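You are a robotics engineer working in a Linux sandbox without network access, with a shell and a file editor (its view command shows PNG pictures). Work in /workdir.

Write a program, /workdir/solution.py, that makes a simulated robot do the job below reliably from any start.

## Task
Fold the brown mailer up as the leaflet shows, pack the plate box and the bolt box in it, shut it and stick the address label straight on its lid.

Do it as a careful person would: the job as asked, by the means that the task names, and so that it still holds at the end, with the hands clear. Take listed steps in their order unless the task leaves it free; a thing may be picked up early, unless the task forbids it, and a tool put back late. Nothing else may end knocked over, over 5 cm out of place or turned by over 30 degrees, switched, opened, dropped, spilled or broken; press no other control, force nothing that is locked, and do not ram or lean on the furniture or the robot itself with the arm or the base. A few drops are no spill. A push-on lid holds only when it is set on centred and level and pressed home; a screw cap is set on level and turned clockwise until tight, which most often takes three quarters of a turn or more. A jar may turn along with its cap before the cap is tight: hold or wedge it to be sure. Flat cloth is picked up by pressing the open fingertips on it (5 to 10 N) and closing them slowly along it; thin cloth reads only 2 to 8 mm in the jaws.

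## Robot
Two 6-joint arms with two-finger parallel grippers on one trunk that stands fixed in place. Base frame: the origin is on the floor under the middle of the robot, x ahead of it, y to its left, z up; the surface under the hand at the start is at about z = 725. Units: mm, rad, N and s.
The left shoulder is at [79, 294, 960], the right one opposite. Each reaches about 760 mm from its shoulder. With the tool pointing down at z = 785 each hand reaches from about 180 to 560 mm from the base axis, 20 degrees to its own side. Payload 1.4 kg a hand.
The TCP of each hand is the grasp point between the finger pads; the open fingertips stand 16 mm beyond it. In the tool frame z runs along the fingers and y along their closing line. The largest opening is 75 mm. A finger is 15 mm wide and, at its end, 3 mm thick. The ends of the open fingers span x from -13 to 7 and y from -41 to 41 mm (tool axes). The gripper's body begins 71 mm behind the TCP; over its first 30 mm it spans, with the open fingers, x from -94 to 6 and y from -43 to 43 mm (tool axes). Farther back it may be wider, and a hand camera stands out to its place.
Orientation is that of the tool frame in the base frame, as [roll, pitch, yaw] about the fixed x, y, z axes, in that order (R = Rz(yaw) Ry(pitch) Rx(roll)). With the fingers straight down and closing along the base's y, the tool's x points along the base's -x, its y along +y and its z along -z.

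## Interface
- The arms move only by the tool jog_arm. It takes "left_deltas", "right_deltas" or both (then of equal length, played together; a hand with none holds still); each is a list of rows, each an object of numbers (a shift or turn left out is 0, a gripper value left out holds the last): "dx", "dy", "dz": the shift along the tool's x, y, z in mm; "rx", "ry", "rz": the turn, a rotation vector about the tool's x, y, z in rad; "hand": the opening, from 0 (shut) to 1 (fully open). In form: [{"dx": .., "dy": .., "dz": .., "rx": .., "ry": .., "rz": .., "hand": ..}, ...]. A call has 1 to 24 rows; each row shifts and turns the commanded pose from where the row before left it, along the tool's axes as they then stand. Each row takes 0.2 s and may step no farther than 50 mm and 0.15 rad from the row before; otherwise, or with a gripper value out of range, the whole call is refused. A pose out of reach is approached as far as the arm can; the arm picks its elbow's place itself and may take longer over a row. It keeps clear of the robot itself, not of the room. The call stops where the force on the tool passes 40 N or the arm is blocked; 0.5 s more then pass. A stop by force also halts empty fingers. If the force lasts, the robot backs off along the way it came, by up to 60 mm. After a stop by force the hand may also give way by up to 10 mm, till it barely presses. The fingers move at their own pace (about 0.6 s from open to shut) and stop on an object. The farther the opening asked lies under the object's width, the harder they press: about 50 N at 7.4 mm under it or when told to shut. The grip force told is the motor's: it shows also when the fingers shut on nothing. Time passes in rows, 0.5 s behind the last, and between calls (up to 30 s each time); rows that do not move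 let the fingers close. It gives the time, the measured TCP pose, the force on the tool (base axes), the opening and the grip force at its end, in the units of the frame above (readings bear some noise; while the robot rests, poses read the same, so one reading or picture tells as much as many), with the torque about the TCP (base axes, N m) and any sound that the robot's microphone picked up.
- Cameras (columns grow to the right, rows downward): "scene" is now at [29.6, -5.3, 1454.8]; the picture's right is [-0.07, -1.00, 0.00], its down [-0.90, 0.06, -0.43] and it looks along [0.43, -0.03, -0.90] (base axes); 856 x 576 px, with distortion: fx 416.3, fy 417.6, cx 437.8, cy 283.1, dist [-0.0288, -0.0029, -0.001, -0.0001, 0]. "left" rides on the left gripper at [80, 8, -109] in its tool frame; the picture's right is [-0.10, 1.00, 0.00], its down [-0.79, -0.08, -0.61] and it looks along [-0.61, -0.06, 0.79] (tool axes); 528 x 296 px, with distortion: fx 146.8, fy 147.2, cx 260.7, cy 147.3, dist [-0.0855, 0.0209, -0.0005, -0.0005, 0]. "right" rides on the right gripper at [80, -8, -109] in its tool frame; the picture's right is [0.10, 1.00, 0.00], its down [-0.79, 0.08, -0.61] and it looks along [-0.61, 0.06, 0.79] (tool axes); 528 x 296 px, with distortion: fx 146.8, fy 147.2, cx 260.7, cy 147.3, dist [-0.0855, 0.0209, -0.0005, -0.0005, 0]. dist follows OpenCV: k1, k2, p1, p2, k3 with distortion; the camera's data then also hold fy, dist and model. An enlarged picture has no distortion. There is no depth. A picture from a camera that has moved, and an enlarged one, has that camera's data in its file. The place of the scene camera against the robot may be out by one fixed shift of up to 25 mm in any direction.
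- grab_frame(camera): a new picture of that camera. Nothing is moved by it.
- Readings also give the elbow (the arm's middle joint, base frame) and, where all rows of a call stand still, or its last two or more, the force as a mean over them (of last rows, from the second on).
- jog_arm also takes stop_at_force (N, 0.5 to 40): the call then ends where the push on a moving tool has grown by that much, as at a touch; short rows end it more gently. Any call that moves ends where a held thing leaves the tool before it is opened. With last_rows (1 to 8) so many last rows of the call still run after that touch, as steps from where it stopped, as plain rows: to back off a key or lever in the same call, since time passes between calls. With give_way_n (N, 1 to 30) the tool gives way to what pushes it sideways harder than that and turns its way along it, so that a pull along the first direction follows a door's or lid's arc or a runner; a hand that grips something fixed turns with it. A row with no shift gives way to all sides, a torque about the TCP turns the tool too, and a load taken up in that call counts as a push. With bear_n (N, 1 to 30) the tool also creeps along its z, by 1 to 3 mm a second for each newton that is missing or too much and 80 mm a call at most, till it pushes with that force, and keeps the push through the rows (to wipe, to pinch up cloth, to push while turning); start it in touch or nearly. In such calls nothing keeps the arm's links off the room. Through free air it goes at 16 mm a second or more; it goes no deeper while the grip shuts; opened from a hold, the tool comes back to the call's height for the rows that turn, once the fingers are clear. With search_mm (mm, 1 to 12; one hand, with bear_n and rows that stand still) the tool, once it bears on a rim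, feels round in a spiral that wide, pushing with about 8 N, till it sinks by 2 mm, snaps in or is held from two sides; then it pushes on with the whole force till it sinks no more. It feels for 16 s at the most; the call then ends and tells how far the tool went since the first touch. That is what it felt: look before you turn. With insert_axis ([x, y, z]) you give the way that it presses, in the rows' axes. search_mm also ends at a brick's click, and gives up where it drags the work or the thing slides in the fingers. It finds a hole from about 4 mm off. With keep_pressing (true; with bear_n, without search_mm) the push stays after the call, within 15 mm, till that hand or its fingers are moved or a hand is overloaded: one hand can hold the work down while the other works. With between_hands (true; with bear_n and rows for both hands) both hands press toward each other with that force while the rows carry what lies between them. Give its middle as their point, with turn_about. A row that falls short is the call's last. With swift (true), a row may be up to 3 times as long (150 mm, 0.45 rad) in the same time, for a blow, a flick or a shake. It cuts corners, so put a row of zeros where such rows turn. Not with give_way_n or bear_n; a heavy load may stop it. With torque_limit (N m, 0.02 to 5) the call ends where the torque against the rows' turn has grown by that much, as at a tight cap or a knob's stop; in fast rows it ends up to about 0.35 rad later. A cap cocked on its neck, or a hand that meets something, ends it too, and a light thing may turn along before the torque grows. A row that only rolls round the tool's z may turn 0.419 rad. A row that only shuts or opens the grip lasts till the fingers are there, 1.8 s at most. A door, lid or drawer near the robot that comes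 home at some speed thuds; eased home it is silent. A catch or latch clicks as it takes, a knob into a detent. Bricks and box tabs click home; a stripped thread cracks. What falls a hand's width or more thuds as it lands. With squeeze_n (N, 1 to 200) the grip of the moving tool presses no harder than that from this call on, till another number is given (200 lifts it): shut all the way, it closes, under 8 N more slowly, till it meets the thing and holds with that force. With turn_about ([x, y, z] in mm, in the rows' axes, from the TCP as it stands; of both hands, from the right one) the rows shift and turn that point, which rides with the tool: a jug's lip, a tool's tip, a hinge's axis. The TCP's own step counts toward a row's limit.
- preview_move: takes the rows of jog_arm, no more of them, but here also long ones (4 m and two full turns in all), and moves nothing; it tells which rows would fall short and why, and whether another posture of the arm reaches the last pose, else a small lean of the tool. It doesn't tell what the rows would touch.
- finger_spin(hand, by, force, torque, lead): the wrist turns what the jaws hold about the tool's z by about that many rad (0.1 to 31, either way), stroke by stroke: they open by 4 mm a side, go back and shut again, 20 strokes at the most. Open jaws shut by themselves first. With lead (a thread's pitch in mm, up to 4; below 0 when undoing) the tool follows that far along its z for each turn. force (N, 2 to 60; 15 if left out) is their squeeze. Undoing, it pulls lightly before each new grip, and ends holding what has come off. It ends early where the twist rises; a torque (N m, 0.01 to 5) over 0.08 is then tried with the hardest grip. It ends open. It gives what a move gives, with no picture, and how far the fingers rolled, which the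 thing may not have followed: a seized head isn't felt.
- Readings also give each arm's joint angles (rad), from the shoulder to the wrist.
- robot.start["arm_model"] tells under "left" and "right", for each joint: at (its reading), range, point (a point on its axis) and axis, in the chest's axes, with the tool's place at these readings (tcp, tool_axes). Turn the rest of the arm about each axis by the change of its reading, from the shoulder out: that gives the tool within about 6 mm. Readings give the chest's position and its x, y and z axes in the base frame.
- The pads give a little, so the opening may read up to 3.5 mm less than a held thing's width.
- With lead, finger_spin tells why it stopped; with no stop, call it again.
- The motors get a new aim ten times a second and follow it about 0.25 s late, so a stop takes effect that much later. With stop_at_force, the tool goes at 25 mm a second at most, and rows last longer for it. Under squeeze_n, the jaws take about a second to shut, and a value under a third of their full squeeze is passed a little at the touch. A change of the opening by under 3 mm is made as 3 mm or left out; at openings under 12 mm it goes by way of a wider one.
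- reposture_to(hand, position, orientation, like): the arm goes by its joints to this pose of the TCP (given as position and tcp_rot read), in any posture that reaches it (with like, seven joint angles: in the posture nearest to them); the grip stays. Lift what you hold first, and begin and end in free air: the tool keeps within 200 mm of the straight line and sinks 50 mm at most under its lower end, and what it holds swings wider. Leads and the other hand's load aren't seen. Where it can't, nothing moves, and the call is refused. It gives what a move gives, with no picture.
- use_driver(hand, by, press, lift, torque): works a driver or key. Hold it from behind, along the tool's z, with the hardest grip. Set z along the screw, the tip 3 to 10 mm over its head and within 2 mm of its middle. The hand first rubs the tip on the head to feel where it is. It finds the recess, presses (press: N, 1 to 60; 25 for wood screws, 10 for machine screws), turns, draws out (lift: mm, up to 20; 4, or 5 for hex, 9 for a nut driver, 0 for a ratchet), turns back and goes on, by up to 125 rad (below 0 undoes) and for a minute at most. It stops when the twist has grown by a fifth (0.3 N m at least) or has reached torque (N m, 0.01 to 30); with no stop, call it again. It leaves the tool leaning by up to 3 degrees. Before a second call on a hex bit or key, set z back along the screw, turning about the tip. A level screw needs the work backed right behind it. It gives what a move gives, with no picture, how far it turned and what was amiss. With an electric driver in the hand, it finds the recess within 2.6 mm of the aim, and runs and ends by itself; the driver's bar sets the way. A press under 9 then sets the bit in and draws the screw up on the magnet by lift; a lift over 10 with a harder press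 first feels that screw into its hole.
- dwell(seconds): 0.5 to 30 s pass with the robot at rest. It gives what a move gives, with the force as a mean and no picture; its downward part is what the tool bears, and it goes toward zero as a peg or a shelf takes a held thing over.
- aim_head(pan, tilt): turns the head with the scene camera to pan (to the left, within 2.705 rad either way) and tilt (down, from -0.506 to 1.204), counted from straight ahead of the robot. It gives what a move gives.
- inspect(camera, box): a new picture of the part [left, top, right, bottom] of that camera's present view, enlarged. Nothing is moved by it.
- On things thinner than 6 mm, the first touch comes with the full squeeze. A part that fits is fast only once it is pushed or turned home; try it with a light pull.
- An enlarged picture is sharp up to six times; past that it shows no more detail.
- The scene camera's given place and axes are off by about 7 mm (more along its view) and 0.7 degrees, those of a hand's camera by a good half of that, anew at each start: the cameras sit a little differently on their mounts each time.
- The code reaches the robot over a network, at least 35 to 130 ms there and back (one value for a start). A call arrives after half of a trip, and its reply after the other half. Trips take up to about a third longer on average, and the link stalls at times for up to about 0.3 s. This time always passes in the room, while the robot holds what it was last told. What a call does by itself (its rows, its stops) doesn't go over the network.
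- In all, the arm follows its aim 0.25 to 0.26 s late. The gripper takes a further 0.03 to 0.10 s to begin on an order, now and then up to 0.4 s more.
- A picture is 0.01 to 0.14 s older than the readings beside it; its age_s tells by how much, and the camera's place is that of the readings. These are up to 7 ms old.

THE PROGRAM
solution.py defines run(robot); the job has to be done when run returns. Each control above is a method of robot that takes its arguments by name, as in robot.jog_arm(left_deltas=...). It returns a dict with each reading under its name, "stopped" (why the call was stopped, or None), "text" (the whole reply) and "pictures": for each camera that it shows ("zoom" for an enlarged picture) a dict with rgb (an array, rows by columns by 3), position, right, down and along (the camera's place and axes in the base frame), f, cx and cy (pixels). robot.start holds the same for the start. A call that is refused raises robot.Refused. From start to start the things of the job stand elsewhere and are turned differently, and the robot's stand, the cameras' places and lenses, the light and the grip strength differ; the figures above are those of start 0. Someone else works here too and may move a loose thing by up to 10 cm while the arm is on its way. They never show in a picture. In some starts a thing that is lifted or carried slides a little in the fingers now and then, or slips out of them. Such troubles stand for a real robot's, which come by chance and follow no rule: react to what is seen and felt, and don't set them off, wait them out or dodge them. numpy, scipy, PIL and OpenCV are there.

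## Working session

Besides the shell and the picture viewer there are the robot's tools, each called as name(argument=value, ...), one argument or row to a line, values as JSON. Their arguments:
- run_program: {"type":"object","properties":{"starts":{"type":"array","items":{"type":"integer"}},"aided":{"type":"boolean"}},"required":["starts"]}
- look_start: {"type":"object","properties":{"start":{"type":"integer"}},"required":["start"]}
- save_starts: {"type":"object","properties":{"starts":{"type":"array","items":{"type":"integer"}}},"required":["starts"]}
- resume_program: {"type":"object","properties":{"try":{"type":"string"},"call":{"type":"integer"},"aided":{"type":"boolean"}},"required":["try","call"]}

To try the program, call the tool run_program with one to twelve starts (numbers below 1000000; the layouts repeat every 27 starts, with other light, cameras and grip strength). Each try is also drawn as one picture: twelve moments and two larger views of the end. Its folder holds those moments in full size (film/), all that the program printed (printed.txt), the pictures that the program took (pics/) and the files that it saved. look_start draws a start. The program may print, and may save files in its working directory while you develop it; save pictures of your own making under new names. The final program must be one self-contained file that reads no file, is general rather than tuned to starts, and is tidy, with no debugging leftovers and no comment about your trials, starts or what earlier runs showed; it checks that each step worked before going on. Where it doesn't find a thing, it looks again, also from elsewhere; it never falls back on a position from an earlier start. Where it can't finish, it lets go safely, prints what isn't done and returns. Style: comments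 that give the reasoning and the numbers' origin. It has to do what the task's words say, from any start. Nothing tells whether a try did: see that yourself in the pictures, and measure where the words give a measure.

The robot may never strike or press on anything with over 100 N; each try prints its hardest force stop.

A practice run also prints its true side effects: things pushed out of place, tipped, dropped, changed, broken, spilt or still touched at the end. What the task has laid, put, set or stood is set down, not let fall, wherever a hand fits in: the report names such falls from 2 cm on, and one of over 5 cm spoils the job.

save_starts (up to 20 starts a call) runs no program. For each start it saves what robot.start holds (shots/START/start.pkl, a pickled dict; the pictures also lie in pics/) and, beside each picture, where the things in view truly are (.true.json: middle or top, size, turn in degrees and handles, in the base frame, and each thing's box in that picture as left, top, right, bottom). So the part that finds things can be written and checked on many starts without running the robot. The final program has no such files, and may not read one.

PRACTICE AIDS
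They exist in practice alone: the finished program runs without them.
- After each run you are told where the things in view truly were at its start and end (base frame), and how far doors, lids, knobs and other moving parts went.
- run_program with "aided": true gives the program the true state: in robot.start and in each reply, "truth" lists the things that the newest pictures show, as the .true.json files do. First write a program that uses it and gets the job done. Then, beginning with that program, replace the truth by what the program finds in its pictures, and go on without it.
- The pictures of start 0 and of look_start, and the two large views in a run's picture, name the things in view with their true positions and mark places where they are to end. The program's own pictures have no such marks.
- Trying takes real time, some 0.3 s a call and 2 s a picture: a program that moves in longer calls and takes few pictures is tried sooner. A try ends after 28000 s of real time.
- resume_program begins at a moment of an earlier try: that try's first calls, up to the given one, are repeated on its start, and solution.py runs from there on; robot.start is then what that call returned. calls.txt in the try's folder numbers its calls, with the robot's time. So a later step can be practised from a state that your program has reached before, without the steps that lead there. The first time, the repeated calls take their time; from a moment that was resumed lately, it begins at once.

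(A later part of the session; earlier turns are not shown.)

```bash
cd /workdir && ls && wc -l src/*.py devlayer.py exp.py && cat exp.py
```

```text
__pycache__
build.sh
core.py
dev.py
devlayer.py
dry.py
exp.py
last.sh
maps.py
old
pics
runs
shots
solution.py
src
start0
t1.py
t2.py
t3.py
t4.py
t5.py
tmp
vis.py
  254 src/a_base.py
  102 src/b_mailer.py
  124 src/c_rig.py
  301 src/d_see.py
  242 src/m_job.py
  283 src/n_fold.py
  154 devlayer.py
   11 exp.py
 1471 total
@guarded
def run(robot):
    job = begin(robot, '/workdir/runs/083_start10/first.pkl'); rig = job.rig; TRACE[0] = 1; DEC[0] = 1; ONLY[0] = 'right (inner|outer|wall|lid)'
    job.angles['right wing'] = 30
    job.push_flap('right', 'right wing', -15, 0, ('right wing', 135, 195), 1.2, 4)
    mark(job, 'first')
    job.roll_side('right')
    mark(job, 'shut')
    job.latch_side('right')
    job.look(place=(6, 3))
    mark(job, 'latched')
```

```bash
cd /workdir && cat src/a_base.py src/b_mailer.py src/c_rig.py
```

```text
import itertools
import re

import cv2
import numpy as np
from scipy.spatial import cKDTree
from scipy.spatial.transform import Rotation

UP = np.array([0.0, 0.0, 1.0])
HANDS = ("left", "right")
OTHER = {"left": "right", "right": "left"}
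# The sign of the mailer's x on each hand's side (x runs to the robot's right, y to the lid).
SIDE = {"left": -1, "right": 1}


class GiveUp(Exception):
    """The job cannot go on; the text says what is not done."""


class Blocked(Exception):
    """A move ended before its last row."""


# ---------------------------------------------------------------- geometry

def vec(*v):
    return np.array(v, float)


def unit(v):
    return v / np.linalg.norm(v, axis=-1, keepdims=True)


def turn(rotvec):
    return cv2.Rodrigues(np.asarray(rotvec, float))[0]


def rotvec(R):
    return Rotation.from_matrix(R).as_rotvec()


def sin(deg):
    return np.sin(np.radians(deg))


def cos(deg):
    return np.cos(np.radians(deg))


def wrap(deg):
    return (deg + 180) % 360 - 180


def yawed(deg):
    return turn(UP * np.radians(deg))


def axes(z, x):
    """The tool attitude with its fingers along z and its camera side as near to x as can be."""
    z = unit(np.asarray(z, float))
    x = unit(x - z * (x @ z))
    return np.column_stack([x, np.cross(z, x), z])


def pointing(azimuth, tilt, camera):
    """Fingers `tilt` degrees off straight down towards `azimuth`, the camera on the side `camera`."""
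    return axes(vec(cos(azimuth) * sin(tilt), sin(azimuth) * sin(tilt), -cos(tilt)),
                vec(cos(camera), sin(camera), 0))


class Frame:
    """A place on the table: an origin and a turn about the vertical."""

    def __init__(self, origin, yaw):
        self.origin, self.yaw, self.R = np.asarray(origin, float), float(yaw), yawed(yaw)

    def __call__(self, *p):
        return self.origin + np.asarray(p[0] if len(p) == 1 else p, float) @ self.R.T

    def local(self, p):
        return (np.asarray(p, float) - self.origin) @ self.R


# ---------------------------------------------------------------- the arms

# The middle of the shut fingertips in the tool frame (task sheet: 16 mm beyond the TCP).
TIP = vec(1, 0, 16)
OPEN = 75.0
# The edge of the gripper's body behind the fingers' straight side (task sheet).
PALM = vec(6, 0, -71)


def fingertip(R, towards, opening=OPEN):
    """The tool point at the tip of that finger which lies towards the given direction. The tip is
    12 mm wide, so a leaning finger stands on its lower corner."""
    return TIP + vec(-6 * np.clip(R[2, 0] / 0.15, -1, 1), np.sign(R[:, 1] @ towards) * (opening / 2 + 1), 0)


def leading(R, push):
    """The point of the shut fingertips (12 by 5 mm) that comes first in the direction `push`."""
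    return TIP + np.clip(unit(push) @ R / 0.3, -1, 1) * (6, 2.5, 0)


def _attitudes(step=13):
    tilts = np.arange(0, 80, step)
    ways = [(a, t) for t in tilts for a in np.linspace(0, 360, int(360 * sin(t) / step) + 1, endpoint=False)]
    return np.array([pointing(a, t, a) @ yawed(roll) for a, t in ways for roll in range(0, 360, 20)])


# All attitudes with the fingers pointing below the level, and what it costs to swing from one to another.
ATTITUDES = _attitudes()
SWING = np.degrees(np.arccos(np.clip((np.inner(*[ATTITUDES.reshape(-1, 9).astype(np.float32)] * 2) - 1) / 2, -1, 1)))
SWING_COST = np.where(SWING < 25, 0.02 * SWING ** 2, np.inf)


class Aim:
    """A waypoint: tool point `at` on `point` with attitude R, exerting `force` there."""

    def __init__(self, point, R, opening=None, force=None, at=TIP):
        self.point, self.R, self.opening, self.at = np.asarray(point, float), R, opening, at
        self.force = None if force is None else np.asarray(force, float)

    @property
    def tcp(self):
        return self.point - self.R @ self.at

    def moved(self, shift, opening=None, force=None):
        return Aim(self.point + shift, self.R, self.opening if opening is None else opening, force, self.at)

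    def placed(self, frame):
        """The same waypoint, given in `frame`, in base coordinates."""
        force = None if self.force is None else frame.R @ self.force
        return Aim(frame(self.point), frame.R @ self.R, self.opening, force, self.at)


class Arm:
    """Kinematics of one arm, with its link lengths taken from robot.start["arm_model"]."""

    JOINTS = [0, 1, 3, 4, 5, 6]       # the third of the seven readings is no joint and stays 0
    # N m per rad: the torque read over how far each joint stays behind its command.
    # The links bend by another 6 % of that, which only the hand's camera shows.
    STIFFNESS = vec(80, 80, 80, 10, 10, 10) / 1.06

    # What the calibration may find, as standard deviations: offsets of the six joints (degrees), a shift
    # of the whole arm (mm), and the hand camera's shift (mm) and turn (degrees) on its mount.
    SLACK = vec(1, 1, 1, 4, 4, 4, 10, 10, 10, 3, 3, 3, 0.4, 0.4, 0.4)

    def __init__(self, model, chest):
        self.errors = np.zeros(len(self.SLACK))
        pick = lambda key: np.array(model[key], float)[self.JOINTS]
        self.rest, self.range = pick("at"), pick("range")
        self.points, self.axes = pick("point") + chest, unit(pick("axis"))
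        self.tcp = np.array(model["tcp"]) + chest
        u, _, v = np.linalg.svd(np.array(model["tool_axes"]).T)
        self.R = u @ v
        # With all joints at zero the arm stands upright, which lays its lengths bare.
        p, R, pts, axs = self.chain(np.zeros(6))
        self.sign = -np.sign(axs[0, 2])
        self.foot, self.shoulder = pts[0], pts[1]
        self.upper = np.linalg.norm(pts[2] - pts[1])
        fore = pts[3] - pts[2]
        self.fore, self.crank = np.linalg.norm(fore), np.arctan2(fore[0], fore[2])
        wrist = vec(pts[5, 0], pts[4, 1], pts[4, 2])
        self.neck, self.wrist = np.linalg.norm(wrist - pts[3]), R.T @ (wrist - p)

    def chain(self, q):
        R, t, pts, axs = np.eye(3), np.zeros(3), [], []
        for point, axis, angle in zip(self.points, self.axes, q - self.rest):
            pts.append(R @ point + t)
            axs.append(R @ axis)
            Q = turn(axis * angle)
            t, R = R @ (point - Q @ point) + t, R @ Q
        return R @ self.tcp + t, R @ self.R, np.array(pts), np.array(axs)

    def solve(self, p, R, true=True):
        """Joint readings for true (or read) TCP poses of any leading shape, their least distance from a
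        limit (negative if out of reach), and the places of shoulder, elbow, wrist pitch joint and wrist."""
        dot = lambda a, b: (a * b).sum(-1)
        offsets, shift = np.radians(self.errors[:6]) * true, self.errors[6:9] * true
        wrist = p - shift + R @ self.wrist
        azimuth = np.arctan2(wrist[..., 1] - self.foot[1], wrist[..., 0] - self.foot[0])
        out = np.stack([np.cos(azimuth), np.sin(azimuth), 0 * azimuth], -1)
        across = np.cross(UP, out)
        z, x = R[..., 2], R[..., 0]
        pitch = np.arctan2(dot(z, out), z[..., 2]) % (2 * np.pi)
        neck = np.sin(pitch)[..., None] * out + np.cos(pitch)[..., None] * UP
        joint = wrist - self.neck * neck
        shoulder = vec(*self.foot[:2], self.shoulder[2]) + (self.shoulder[0] - self.foot[0]) * out
        r, h = dot(joint - shoulder, out), (joint - shoulder)[..., 2]
        bend = (r * r + h * h - self.upper ** 2 - self.fore ** 2) / (2 * self.upper * self.fore)
        gamma = np.arccos(np.clip(bend, -1, 1))
        q2 = np.arctan2(r, h) - np.arctan2(self.fore * np.sin(gamma), self.upper + self.fore * np.cos(gamma))
        q3 = gamma - self.crank
        x0 = np.cos(pitch)[..., None] * out - np.sin(pitch)[..., None] * UP
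        q = np.stack([-self.sign * azimuth, q2, q3, pitch - q2 - q3,
                      np.arccos(np.clip(-self.sign * dot(z, across), -1, 1)),
                      -self.sign * np.arctan2(dot(np.cross(x0, x), z), dot(x0, x))], -1) - offsets
        margin = np.minimum(q - self.range[:, 0], self.range[:, 1] - q).min(-1)
        # A nearly stretched elbow counts as a limit too: there the arm cannot push along itself.
        margin = np.minimum(margin, 3 * (0.94 - bend))
        elbow = shoulder + self.upper * (np.sin(q2)[..., None] * out + np.cos(q2)[..., None] * UP)
        return q, margin, np.stack([shoulder, elbow, joint, wrist], -2) + shift

    def place(self, q, errors=None):
        """The true pose at these joint readings."""
        errors = self.errors if errors is None else errors
        p, R = self.chain(q + np.radians(errors[:6]))[:2]
        return p + errors[6:9], R

    def true(self, p, R, errors=None):
        """The true pose for a pose as it is read."""
        q = self.solve(p, R, False)[0]
        (p0, R0), (p1, R1) = self.chain(q)[:2], self.place(q, errors)
        return p + p1 - p0, R1 @ R0.T @ R

    def command(self, aim):
        """The pose to command so that the soft joints, once bent, give the aim's pose and force."""
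        q = self.solve(aim.tcp, aim.R)[0]
        p0, R0 = self.place(q)
        if aim.force is not None:
            pts, axs = self.chain(q + np.radians(self.errors[:6]))[2:]
            q = q + np.cross(axs, aim.point - self.errors[6:9] - pts) @ aim.force / 1000 / self.STIFFNESS
        p1, R1 = self.chain(q)[:2]
        return aim.tcp + p1 - p0, R1 @ R0.T @ aim.R


def hand_balls(opening):
    """Balls (x, y, z, radius; tool frame) that fill fingers, slide, motor and camera."""
    finger = [(1, 1, 13, 3), (-4, 3, 0, 6), (-2, 4, -15, 7), (-20, 4, -12, 6), (-2, 7, -32, 9),
              (-22, 7, -32, 9), (-42, 6, -32, 8)]
    balls = [(x, s * (opening / 2 + y), z, r) for x, y, z, r in finger for s in (-1, 1)]
    balls += [(x, s * (opening / 2 + 10), -58, 13) for x in (-6, -32, -58, -85) for s in (-1, 1)]
    balls += [(x, y, -86, 20) for x in (-12, -44, -76) for y in (-26, 0, 26)]
    balls += [(-44, 0, -120, 34), (-44, 0, -166, 40), (10, 0, -127, 9), (35, 0, -127, 9),
              (60, 0, -127, 9), (86, 0, -126, 22)]
    return np.array(balls, float)


def arm_balls(arm, p, R, opening):
    """Centres (leading shape of p, ball, 3) and radii of the balls that fill a whole arm."""
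    hand = hand_balls(opening)
    joints = arm.solve(p, R)[2]
    t = np.linspace(0.2, 1, 5)[:, None]
    links = [joints[..., i, None, :] * (1 - t) + joints[..., i + 1, None, :] * t for i in (0, 1)]
    shoulder, elbow, joint, wrist = np.moveaxis(joints, -2, 0)
    motor = wrist + 65 * unit(np.cross(wrist - joint, np.cross(elbow - shoulder, joint - elbow)))
    centres = p[..., None, :] + hand[:, :3] @ np.swapaxes(R, -1, -2)
    return np.concatenate([centres, motor[..., None, :]] + links, -2), np.r_[hand[:, 3], 35, np.full(10, 42.0)]


def gap(a, b):
    """The least distance between two sets of balls."""
    distance = np.linalg.norm(a[0][..., :, None, :] - b[0][..., None, :, :], axis=-1)
    return (distance - a[1][:, None] - b[1]).min((-1, -2))


# ---------------------------------------------------------------- the mailer

CARD = 3.0


def _blank():
    """The die-cut blank, measured off a rectified picture (mm; x along the box, y to the lid).
    name: (parent, a point of its crease, the way it lies from there, outline)."""
    both = lambda half: half + [(-x, y) for x, y in half[::-1]]
    notch = [(11, -124), (8, -117), (3, -113.5)]
    panels = {
        "base": (None, None, None, both([(108, -62), (108, 62)])),
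        "front": ("base", (0, -62), (0, -1), both([(105.5, -62), (105.5, -124)] + notch)),
        "back": ("base", (0, 62), (0, 1), both([(105, 62), (105, 124.6)])),
        "lid": ("back", (0, 124.6), (0, 1), both([(97, 124.6), (97, 243)])),
        "tuck": ("lid", (0, 243), (0, 1), both([(92.5, 243), (92.5, 282), (90, 291), (83, 298), (73, 301)])),
    }
    ear = [(105, 64), (159, 64), (163, 68), (163, 106), (138, 120), (105, 121.5)]
    wing = [(97, 128), (108, 130), (120, 138), (134, 153), (151, 177), (151, 220), (97, 238)]
    for hand, s in SIDE.items():
        flap = lambda parent, x, outline: (parent, (s * x, 0), (s, 0), [(s * a, b) for a, b in outline])
        panels.update({
            f"{hand} front ear": flap("front", 105, [(x, -y) for x, y in ear]),
            f"{hand} back ear": flap("back", 105, ear),
            f"{hand} wing": flap("lid", 96.5, wing),
            f"{hand} outer": flap("base", 108, [(108, -63), (171, -63), (171, 63), (108, 63)]),
            f"{hand} top": flap(f"{hand} outer", 171, [(171, -59), (177.4, -59), (177.4, 59), (171, 59)]),
            f"{hand} inner": flap(f"{hand} top", 177.4, [(177.4, -59), (240, -56), (240, 56), (177.4, 59)]),
        })
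    return panels


PANELS = _blank()


class Hinge:
    """A crease through `point`; its flap lies along `flat` at 0 degrees and along `raised` at 90."""

    def __init__(self, point, flat, raised=UP):
        self.point, self.flat, self.raised = np.asarray(point, float), np.asarray(flat, float), raised

    def along(self, angle):
        return self.flat * cos(angle) + self.raised * sin(angle)

    def normal(self, angle):
        return self.along(angle + 90)

    def at(self, angle, radius, behind=0.0):
        """A point `radius` out on the flap and `behind` it on the side that pushes it on."""
        return self.point + radius * self.along(angle) - behind * self.normal(angle)

    def astride(self, angle, side, lean):
        """The attitude of fingers that point down both faces of the flap at `angle`. They lean by `lean`
        towards `side`, a way along the crease; the camera is on the other side."""
        return axes(side * sin(lean) - self.along(angle) * cos(lean), -side)


def panel_poses(angles):
    """For each panel the (R, t) that takes points of the flat blank to their folded places."""
    poses = {}
    for name, (parent, point, way, _) in PANELS.items():
        if parent is None:
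            poses[name] = np.eye(3), vec(0, 0, CARD / 2)
            continue
        R, t = poses[parent]
        Q, pivot = turn(vec(way[1], -way[0], 0) * np.radians(angles.get(name, 0.0))), vec(*point, 0)
        poses[name] = R @ Q, t + R @ (pivot - Q @ pivot)
    return poses


def crease(name, angles, x=0.0, y=0.0):
    """The named panel's crease as it now stands (mailer frame), taken at blank position x or y."""
    parent, point, way, _ = PANELS[name]
    R, t = panel_poses(angles)[parent]
    return Hinge(R @ vec(point[0] or x, point[1] or y, 0) + t, R @ vec(*way, 0), R @ UP)


def outside(angles, panel, x, y, behind=0.0):
    """Where the blank's point x, y lies on the panel's outer face (or `behind` it), and the inward normal."""
    R, t = panel_poses(angles)[panel]
    return R @ vec(x, y, -CARD / 2 - behind) + t, R @ UP


def _samples(outline, pitch=8):
    outline = np.array(outline, np.float32)
    low, high = outline.min(0), outline.max(0)
    grid = [(x, y) for x in np.arange(low[0], high[0], pitch) for y in np.arange(low[1], high[1], pitch)]
    points = [p for p in grid if cv2.pointPolygonTest(outline, (float(p[0]), float(p[1])), True) > 3]
    for a, b in zip(outline, np.roll(outline, -1, 0)):
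        points += list(np.linspace(a, b, int(np.linalg.norm(b - a) / pitch) + 1, endpoint=False))
    return np.c_[np.array(points), np.zeros(len(points))]


SAMPLES = {name: _samples(panel[3]) for name, panel in PANELS.items()}


def card_points(angles, names=PANELS):
    """Points all over the folded card (mailer frame)."""
    poses = panel_poses(angles)
    return np.vstack([SAMPLES[name] @ poses[name][0].T + poses[name][1] for name in names])


# ---------------------------------------------------------------- moving the hands

class Rig:
    """Both arms. The robot takes relative rows only, so the commanded poses are kept here."""

    def __init__(self, robot):
        self.robot, self.reading = robot, robot.start
        chest = np.array(robot.start["chest position"], float)
        self.arms = {h: Arm(robot.start["arm_model"][h], chest) for h in HANDS}
        self.commanded = {h: self.read(h) for h in HANDS}
        self.mounts = {h: (robot.start["pictures"][h]["position"] - self.read(h)[0]) @ self.read(h)[1] for h in HANDS}
        self.aims = {h: self.here(h) for h in HANDS}
        self.clicks = 0

    def read(self, hand):
        return (np.array(self.reading[hand + "_position"], float),
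                Rotation.from_euler("xyz", self.reading[hand + "_tcp_rot"]).as_matrix())

    def pose(self, hand):
        return self.arms[hand].true(*self.read(hand))

    def camera_error(self, hand, read, errors=None):
        """The rigid motion (R, t) from where the hand's camera is said to be to where it is."""
        arm = self.arms[hand]
        errors = arm.errors if errors is None else errors
        p, R = arm.true(*read, errors)
        Q = R @ turn(np.radians(errors[12:])) @ read[1].T
        return Q, p + R @ (self.mounts[hand] + errors[9:12]) - Q @ (read[0] + read[1] @ self.mounts[hand])

    def tip(self, hand, at=TIP):
        p, R = self.pose(hand)
        return p + R @ at

    def here(self, hand, at=TIP):
        return Aim(self.tip(hand, at), self.pose(hand)[1], at=at)

    def force(self, hand):
        """The force on the tool."""
        return np.array(self.reading[hand + "_ft_force"], float)

    def opening(self, hand):
        return self.reading[hand + "_gripper_width"]

    def jog(self, **arguments):
        self.reading = self.robot.jog_arm(**arguments)
        self.clicks += self.reading["text"].count("click")

    def rows(self, goals, step, swing):
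        """Cuts the way through `goals` ({hand: (position, attitude, opening)}) into rows.
        Each comes with the commanded poses that it leads to."""
        now, rows = dict(self.commanded), []
        for goal in goals:
            start = dict(now)
            turns = {h: rotvec(start[h][1].T @ goal[h][1]) for h in goal}
            count = int(np.ceil(max(1, *(max(np.linalg.norm(goal[h][0] - start[h][0]) / step,
                                             np.linalg.norm(turns[h]) / swing) - 1e-6 for h in goal))))
            for share in np.arange(1, count + 1) / count:
                row = {}
                for h, (end, _, opening) in goal.items():
                    p, R = start[h][0] + (end - start[h][0]) * share, start[h][1] @ turn(turns[h] * share)
                    delta = np.r_[now[h][1].T @ (p - now[h][0]), rotvec(now[h][1].T @ R)]
                    row[h] = dict(zip(("dx", "dy", "dz", "rx", "ry", "rz"), map(float, delta)))
                    if opening is not None:
                        row[h]["hand"] = float(np.clip(opening / OPEN, 0, 1))
                    now[h] = p, R
                rows.append((row, dict(now)))
        return rows

    def go(self, paths, step=30.0, swing=0.13, **options):
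        """Plays {hand: aim or list of aims} together, `step` mm and `swing` rad a row at the most."""
        paths = {h: path if isinstance(path, list) else [path] for h, path in paths.items()}
        aims = [{h: path[min(i, len(path) - 1)] for h, path in paths.items()} for i in range(max(map(len, paths.values())))]
        rows = self.rows([{h: (*self.arms[h].command(a), a.opening) for h, a in both.items()} for both in aims], step, swing)
        while rows:
            self.jog(**{h + "_deltas": [row[h] for row, _ in rows[:24]] for h in rows[0][0]}, **options)
            stopped = self.reading["stopped"]
            if not stopped and "out of reach" not in self.reading["text"]:
                self.commanded, rows = rows[:24][-1][1], rows[24:]
                continue
            # A stop puts the commands of both hands where the hands are.
            for h in HANDS if stopped else paths:
                self.commanded[h] = self.read(h)
            if not stopped or "held thing left" not in stopped:
                self.aims.update({h: self.here(h) for h in (HANDS if stopped else paths)})
                raise Blocked(stopped or "a pose is out of reach")
            # Card that springs out from between the fingers is no reason to stop.
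            rest = rows[int(re.search(r"row (\d+)", stopped)[1]) - 1:]
            rows = self.rows([{h: (*poses[h], OPEN * row[h]["hand"] if "hand" in row.get(h, ()) else None) for h in HANDS}
                              for row, poses in rest], step, swing)
        self.aims.update(aims[-1])

    def wait(self, seconds):
        self.reading = self.robot.dwell(seconds=seconds)

    def touch(self, hand, aim):
        """Lowers the tool point from where it is onto the surface at `aim`; gives the height read there."""
        self.go({hand: [aim.moved(12 * UP), aim.moved(-2 * UP), aim.moved(-4 * UP, force=-3 * UP)]}, step=7)
        return self.tip(hand, aim.at)[2]

    def press(self, hand, aim, force):
        """Stands the hand on `aim` with a downward force. The arm is stiff that way, so the full force is
        fed forward from the pose read in a light touch, not from the pose aimed at."""
        self.go({hand: [aim.moved(6 * UP), aim, aim.moved(0, force=-9 * UP)]}, step=8)
        self.go({hand: self.here(hand, aim.at).moved(0, aim.opening, -force * UP)}, step=6)

    def balls(self, hand, aim=None, opening=None):
        aim = aim or self.aims[hand]
        return arm_balls(self.arms[hand], aim.tcp, aim.R, self.opening(hand) if opening is None else opening)

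    def margin(self, hand, p, R):
        """How far poses are from the arm's limits (rad). The robot refuses poses with any part of the
        hand within 170 mm of the trunk's middle plane; 100 mm from there count as one radian."""
        balls = hand_balls(OPEN)
        ahead = (p[..., None, 0] + R[..., 0, :] @ balls[:, :3].T - balls[:, 3]).min(-1)
        return np.minimum(self.arms[hand].solve(p, R)[1], (ahead - 160) / 100)

    def glide(self, hand, start, end):
        """Waypoints from one aim to another with all joints turning evenly, which keeps off their limits."""
        arm = self.arms[hand]
        a, b = arm.solve(start.tcp, start.R)[0], arm.solve(end.tcp, end.R)[0]
        poses = [arm.place(q) for q in np.linspace(a, b, int(np.abs(b - a).max() / 0.1) + 2)[1:-1]]
        return [Aim(p + R @ TIP, R, end.opening) for p, R in poses] + [end]
```

```bash
cd /workdir && cat src/m_job.py
```

```text
# ---------------------------------------------------------------- the job

BASE = (-100, 100, -58, 58)


def stack(aims):
    return np.array([a.tcp for a in aims]), np.array([a.R for a in aims])


class Job:
    def __init__(self, robot):
        self.robot, self.rig = robot, Rig(robot)
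        self.table = 725.0
        self.mailer, self.angles = None, {}
        self.things = {}
        self.holding = None
        self.scene, self.scene_error = robot.start["pictures"]["scene"], (np.eye(3), np.zeros(3))

    # ------------------------------------------------------------ looking

    def view(self, camera, points=None):
        """A new picture; with `points` an enlarged one of the part that shows them."""
        rig = self.rig
        error = self.scene_error if camera == "scene" else rig.camera_error(camera, rig.read(camera))
        balls = [rig.balls(h, rig.here(h)) for h in HANDS]
        balls = np.vstack([b[0] for b in balls]), np.concatenate([b[1] for b in balls])
        if points is None:
            picture = self.robot.grab_frame(camera=camera)["pictures"][camera]
            self.scene = picture if camera == "scene" else self.scene
        else:
            whole = View(self.scene, balls, error)
            pixels = whole.project(points)
            low, high = np.maximum(pixels.min(0) - 20, 0), np.minimum(pixels.max(0) + 20, whole.size - 1)
            picture = self.robot.inspect(camera=camera, box=[int(v) for v in (*low, *high)])["pictures"]["zoom"]
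        return View(picture, balls, error)

    def find_blank(self):
        view = self.view("scene")
        frame = locate_card(view, {}, self.table)[1]
        card, share, _ = fit_card([view], Card(frame, {}), {"place": (15, 4), "camera": (3, 0.3)}, (8, 6, 4, 3, 3))
        self.mailer = card.frame
        return share

    def look(self, place=(6, 2), cameras=("scene",), **creases):
        """Measures the mailer anew. The arguments say how far its place and creases may have changed."""
        region = self.mailer(np.vstack([card_points(self.angles), card_points({}, ["base"]) * 1.5]))
        views = [self.view(camera, region if camera == "scene" else None) for camera in cameras]
        slack = {"place": place, "camera": (0.7, 0.1), **{n: creases.get(n.replace(" ", "_"), 1.5) for n in CREASES}}
        card, share, covariance = fit_card(views, Card(self.mailer, self.angles), slack, (40, 30, 20, 12, 8, 5, 4, 4))
        self.note(f"look share {share:.2f} moved {self.mailer.local(card.frame.origin)[:2]} {card.frame.yaw - self.mailer.yaw:.1f}",
                  *[f"{n}={a:.0f}~{s:.1f}" for (n, a), s in zip(card.angles.items(), np.sqrt(np.diag(covariance))[3:]) if abs(a) > 3])
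        self.mailer, self.angles = card.frame, card.angles
        self.shown(views, card)
        return share

    def shown(self, views, card):
        pass

    def viewpoints(self, hand, count):
        """Poses over the blank whose pictures show much of its outline, with the wrist as varied as can be."""
        random, tree, outline = np.random.default_rng(1), self.obstacles(), self.mailer(card_points({}))
        options = []
        while len(options) < 150:
            R = pointing(random.uniform(-180, 180), random.uniform(0, 55), random.uniform(-180, 180))
            aim = Aim(self.mailer(random.uniform(-200, 200), random.uniform(-130, 250), random.uniform(60, 140)), R, 0)
            # The hand's camera sits 80 mm out and 109 mm back, and looks 38 degrees across the fingers.
            sight = unit(outline - aim.tcp - R @ vec(80, 0, -109)) @ R
            shown = (np.abs(sight @ vec(0.79, 0, 0.61)) < 0.85 * (sight @ vec(-0.61, 0, 0.79))) & (sight[:, 0] > -0.85)
            if shown.mean() > 0.55 and self.reach(hand, [aim]) > 0.2 and self.clearance(hand, [aim], tree)[0] > 50:
                options.append(aim)
        joints = self.rig.arms[hand].solve(*stack(options))[0]
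        chosen = [int(np.argmax([a.point[2] - 200 * a.R[2, 2] for a in options]))]
        while len(chosen) < count:
            chosen.append(np.linalg.norm(joints[:, None] - joints[chosen], axis=2).min(1).argmax())
        return [options[chosen[0]]] + [options[i] for i in sorted(chosen[1:], key=lambda i: joints[i, 5])]

    def calibrate(self):
        calibration = Calibration(self.rig, self.mailer)
        for hand in HANDS:
            for aim in self.viewpoints(hand, 8):
                self.travel(hand, aim)
                self.rig.wait(0.5)
                view = self.view(hand)
                _, share, covariance = fit_card([view], Card(self.mailer, {}), {"camera": (15, 5)}, (25, 25, 16, 12, 8, 5, 4, 3, 3))
                if share > 0.65:
                    misses = calibration.add_view(hand, view, covariance[-6:, -6:])
                    self.mailer = calibration.frame()
            # Pictures leave some doubt how far the camera is behind the fingertips; a touch settles it.
            options = [Aim(p, pointing(0, 0, 180), 0) for p in self.mailer(card_points({}, ("base", "front", "back", "lid")))
                       if abs(self.mailer.local(p)[0]) < 80 and -100 < self.mailer.local(p)[1] < 220]
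            spot = max(options, key=lambda a: self.reach(hand, [a])).moved(CARD / 2 * UP)
            self.travel(hand, spot.moved(25 * UP))
            self.rig.touch(hand, spot)
            misses = calibration.add_touch(hand)
            self.mailer = calibration.frame()
            self.let_go(hand)
            self.travel(hand, self.home(hand))
        view = self.view("scene", self.mailer(card_points({})))
        share = fit_card([view], Card(self.mailer, {}), {"camera": (15, 1)}, (40, 30, 16, 12, 8, 5, 4, 3, 3))[1]
        self.scene_error = view.error()
        self.note(f"calibrated {calibration.found * 10} misses {misses * 10} scene {share:.2f} {view.eye - view.told[0]}")

    # ------------------------------------------------------------ getting about

    def obstacles(self, card=True):
        clouds = list(self.things.values()) + ([self.mailer(card_points(self.angles))] if card else [])
        return cKDTree(np.vstack(clouds))

    def clearance(self, hand, aims, tree, other=None):
        """For each aim the arm's least distance from things, table, robot and other arm."""
        opening = self.rig.opening(hand) if aims[-1].opening is None else aims[-1].opening
        centres, radii = balls = arm_balls(self.rig.arms[hand], *stack(aims), opening)
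        free = np.minimum(tree.query(centres)[0] - 3, centres[..., 2] - self.table) - radii
        return np.minimum(free.min(-1), gap(balls, other or self.rig.balls(OTHER[hand])) - 15)

    def reach(self, hand, aims):
        return self.rig.margin(hand, *stack(aims)).min()

    def room(self, hand, aims, names):
        """How much room (mm) aims in the mailer's frame leave to things and to the named panels.
        The distance from the arm's limits counts too, with 100 mm for a radian."""
        arm, aims = self.rig.arms[hand], [a.placed(self.mailer) for a in aims]
        tree = cKDTree(np.vstack([self.mailer(card_points(self.angles, names)), *self.things.values()]))
        commands = map(np.array, zip(*[arm.command(a) for a in aims]))
        balls = [arm_balls(arm, a.tcp, a.R, a.opening) for a in aims]
        free = min((tree.query(centres)[0] - radii).min() for centres, radii in balls)
        return min(free, 100 * self.reach(hand, aims), 100 * self.rig.margin(hand, *commands).min())

    def home(self, hand, height=230):
        s = -SIDE[hand]
        return Aim(vec(300, s * 400, self.table + height), pointing(0, 10, 180), self.rig.aims[hand].opening)

    def travel(self, hand, goal):
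        """Takes a hand that is clear of everything to `goal`, round whatever is in the way."""
        rig, tree = self.rig, self.obstacles()
        start = rig.aims[hand]
        start = Aim(start.point, start.R, goal.opening, at=start.at)
        need = min(20, self.clearance(hand, [start, goal], tree).min() - 1)
        random, best = np.random.default_rng(0), None
        for attempt in range(120):
            vias = []
            if attempt in (1, 2):
                vias = [start.moved(50 * attempt * UP), goal.moved(50 * attempt * UP)]
            elif attempt > 2:
                vias = [a.moved(random.uniform(0, 100) * UP - random.uniform(0, 80) * a.R[:, 2]) for a in (start, goal)]
                if attempt % 2:
                    vias.insert(1, self.home(hand).moved(random.normal(0, 50, 3), goal.opening))
            stops = [start] + vias + [goal]
            if vias and self.reach(hand, vias) < min(0.03, self.reach(hand, [start, goal]) - 0.01):
                continue
            path = [a for one, two in zip(stops, stops[1:]) for a in rig.glide(hand, one, two)]
            if self.reach(hand, path) < min(0, self.reach(hand, [start, goal])):
                continue
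            free = self.clearance(hand, path, tree).min()
            if best is None or free > best[0]:
                best = free, path
            if free >= need:
                break
        self.note(f"travel {hand} attempt {attempt} free {best[0]:.0f} need {need:.0f}")
        rig.go({hand: best[1]}, step=45, swing=0.145)

    def note(self, *text):
        pass

    # ------------------------------------------------------------ holding the card down

    def holder(self, hand, panel, cost, work=(), shapes=(), frames=()):
        """The best way for `hand` to stand with both fingertips on the rectangle `panel` (mailer frame). It
        keeps clear of the other hand's aims `work` and of the card as it is and in all `shapes`, and stays
        within reach if the mailer goes to `frames`. `cost` rates a spot in mm."""
        rig, (x0, x1, y0, y1) = self.rig, panel
        options = []
        for stance, tilt, azimuth in itertools.product((62,), (0, 12, 24, 36), range(0, 360, 30)):
            for camera in (azimuth, azimuth + 180) if tilt else (azimuth,):
                R = pointing(azimuth, tilt, camera)
                dx, dy = np.abs(R[:2, 1]) * stance / 2 + 8
                if x1 - x0 > 2 * dx and y1 - y0 > 2 * dy:
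                    options += [Aim((x, y, CARD), R, stance) for x in np.arange(x0 + dx, x1 - dx, 15)
                                for y in np.linspace(y0 + dy, y1 - dy, 5)]
        price = np.array([0.1 * cost(*a.point[:2]) + 0.35 * np.degrees(np.arccos(-a.R[2, 2])) for a in options])
        tcp, R = stack(options)
        margin = np.min([rig.margin(hand, f(tcp), f.R @ R) for f in (self.mailer, *frames)], 0)
        other, work = rig.arms[OTHER[hand]], [a.placed(self.mailer) for a in work] + [rig.aims[OTHER[hand]]]
        poses = [pose for a in work for pose in ((a.tcp, a.R), other.true(*other.command(a)))]
        balls = arm_balls(other, *map(np.array, zip(*poses)), max(a.opening or 0 for a in work))
        worker = cKDTree(balls[0].reshape(-1, 3)), np.tile(balls[1], len(poses))
        cards = np.vstack([card_points(shape) for shape in (self.angles, *shapes)])
        tree = cKDTree(np.vstack([self.mailer(cards[cards[:, 2] > 10]), *self.things.values()]))
        best = -1e9, None
        for i in sorted(np.flatnonzero(margin > 0.15), key=lambda i: price[i]):
            if 20 - price[i] < best[0]:
                break
            aim = options[i].placed(self.mailer)
            centres, radii = rig.balls(hand, aim, aim.opening)
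            pressed = rig.arms[hand].command(aim.moved(0, force=-26 * UP))
            if rig.margin(hand, *pressed) < 0.08:
                continue
            distance, nearest = worker[0].query([centres, arm_balls(rig.arms[hand], *pressed, aim.opening)[0]], 12)
            apart = ((distance - worker[1][nearest]).min((0, 2)) - radii).min() - 3
            free = (tree.query([centres, centres + 25 * UP])[0] - radii).min() - 5
            score = sum(min(room, 20) / 2 + 5 * min(room - 7, 0) for room in (apart, free)) - price[i]
            if score > best[0]:
                best = score, options[i], free, apart
        self.note(f"holder {hand} free {best[2]:.0f} apart {best[3]:.0f} w {best[1].opening} at {best[1].point} z {best[1].R[:, 2] * 10} x {best[1].R[:, 0] * 10}")
        return best[1]

    def hold(self, hand, stand, force=26):
        aim = stand.placed(self.mailer)
        self.travel(hand, aim.moved(25 * UP))
        self.rig.press(hand, aim, force)
        self.holding = hand

    def let_go(self, hand, rise=30):
        aim, self.holding = self.rig.aims[hand], None
        self.rig.go({hand: [aim.moved(0), aim.moved(rise * UP)]}, step=15)

    def slide(self, hand, goal, panel=BASE, force=13):
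        """Drags the mailer to the frame `goal` by two fingertips."""
        shift, spin = goal.origin - self.mailer.origin, wrap(goal.yaw - self.mailer.yaw)
        frames = [Frame(self.mailer.origin + shift * t, self.mailer.yaw + spin * t) for t in np.linspace(0, 1, 7)]
        stand = self.holder(hand, panel, lambda x, y: np.hypot(x, y - 30), frames=frames)
        self.hold(hand, stand, force)
        # The card's friction on the table, about 0.35, bends the wrist back unless it is fed forward.
        aims = [stand.placed(frame) for frame in frames]
        self.rig.go({hand: [b.moved(0, force=force * (0.45 * unit(b.point - a.point + 1e-3 * UP) - UP))
                            for a, b in zip(aims, aims[1:])]}, step=10, swing=0.06)
        self.rig.go({hand: aims[-1].moved(0, force=-force * UP)})
        self.mailer = goal
        self.let_go(hand)

    # ------------------------------------------------------------ folding

    def play(self, hand, aims, **options):
        """Plays aims given in the mailer's frame. A hand that holds the card down leans against their push."""
        paths = {hand: [a.placed(self.mailer) for a in aims]}
        if self.holding == OTHER[hand]:
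            stand = self.rig.aims[self.holding]
            paths[self.holding] = [stand.moved(0, force=stand.force * UP - (0 if a.force is None else 0.7 * a.force * (1 - UP)))
                                   for a in paths[hand]]
        self.rig.go(paths, **options)
```

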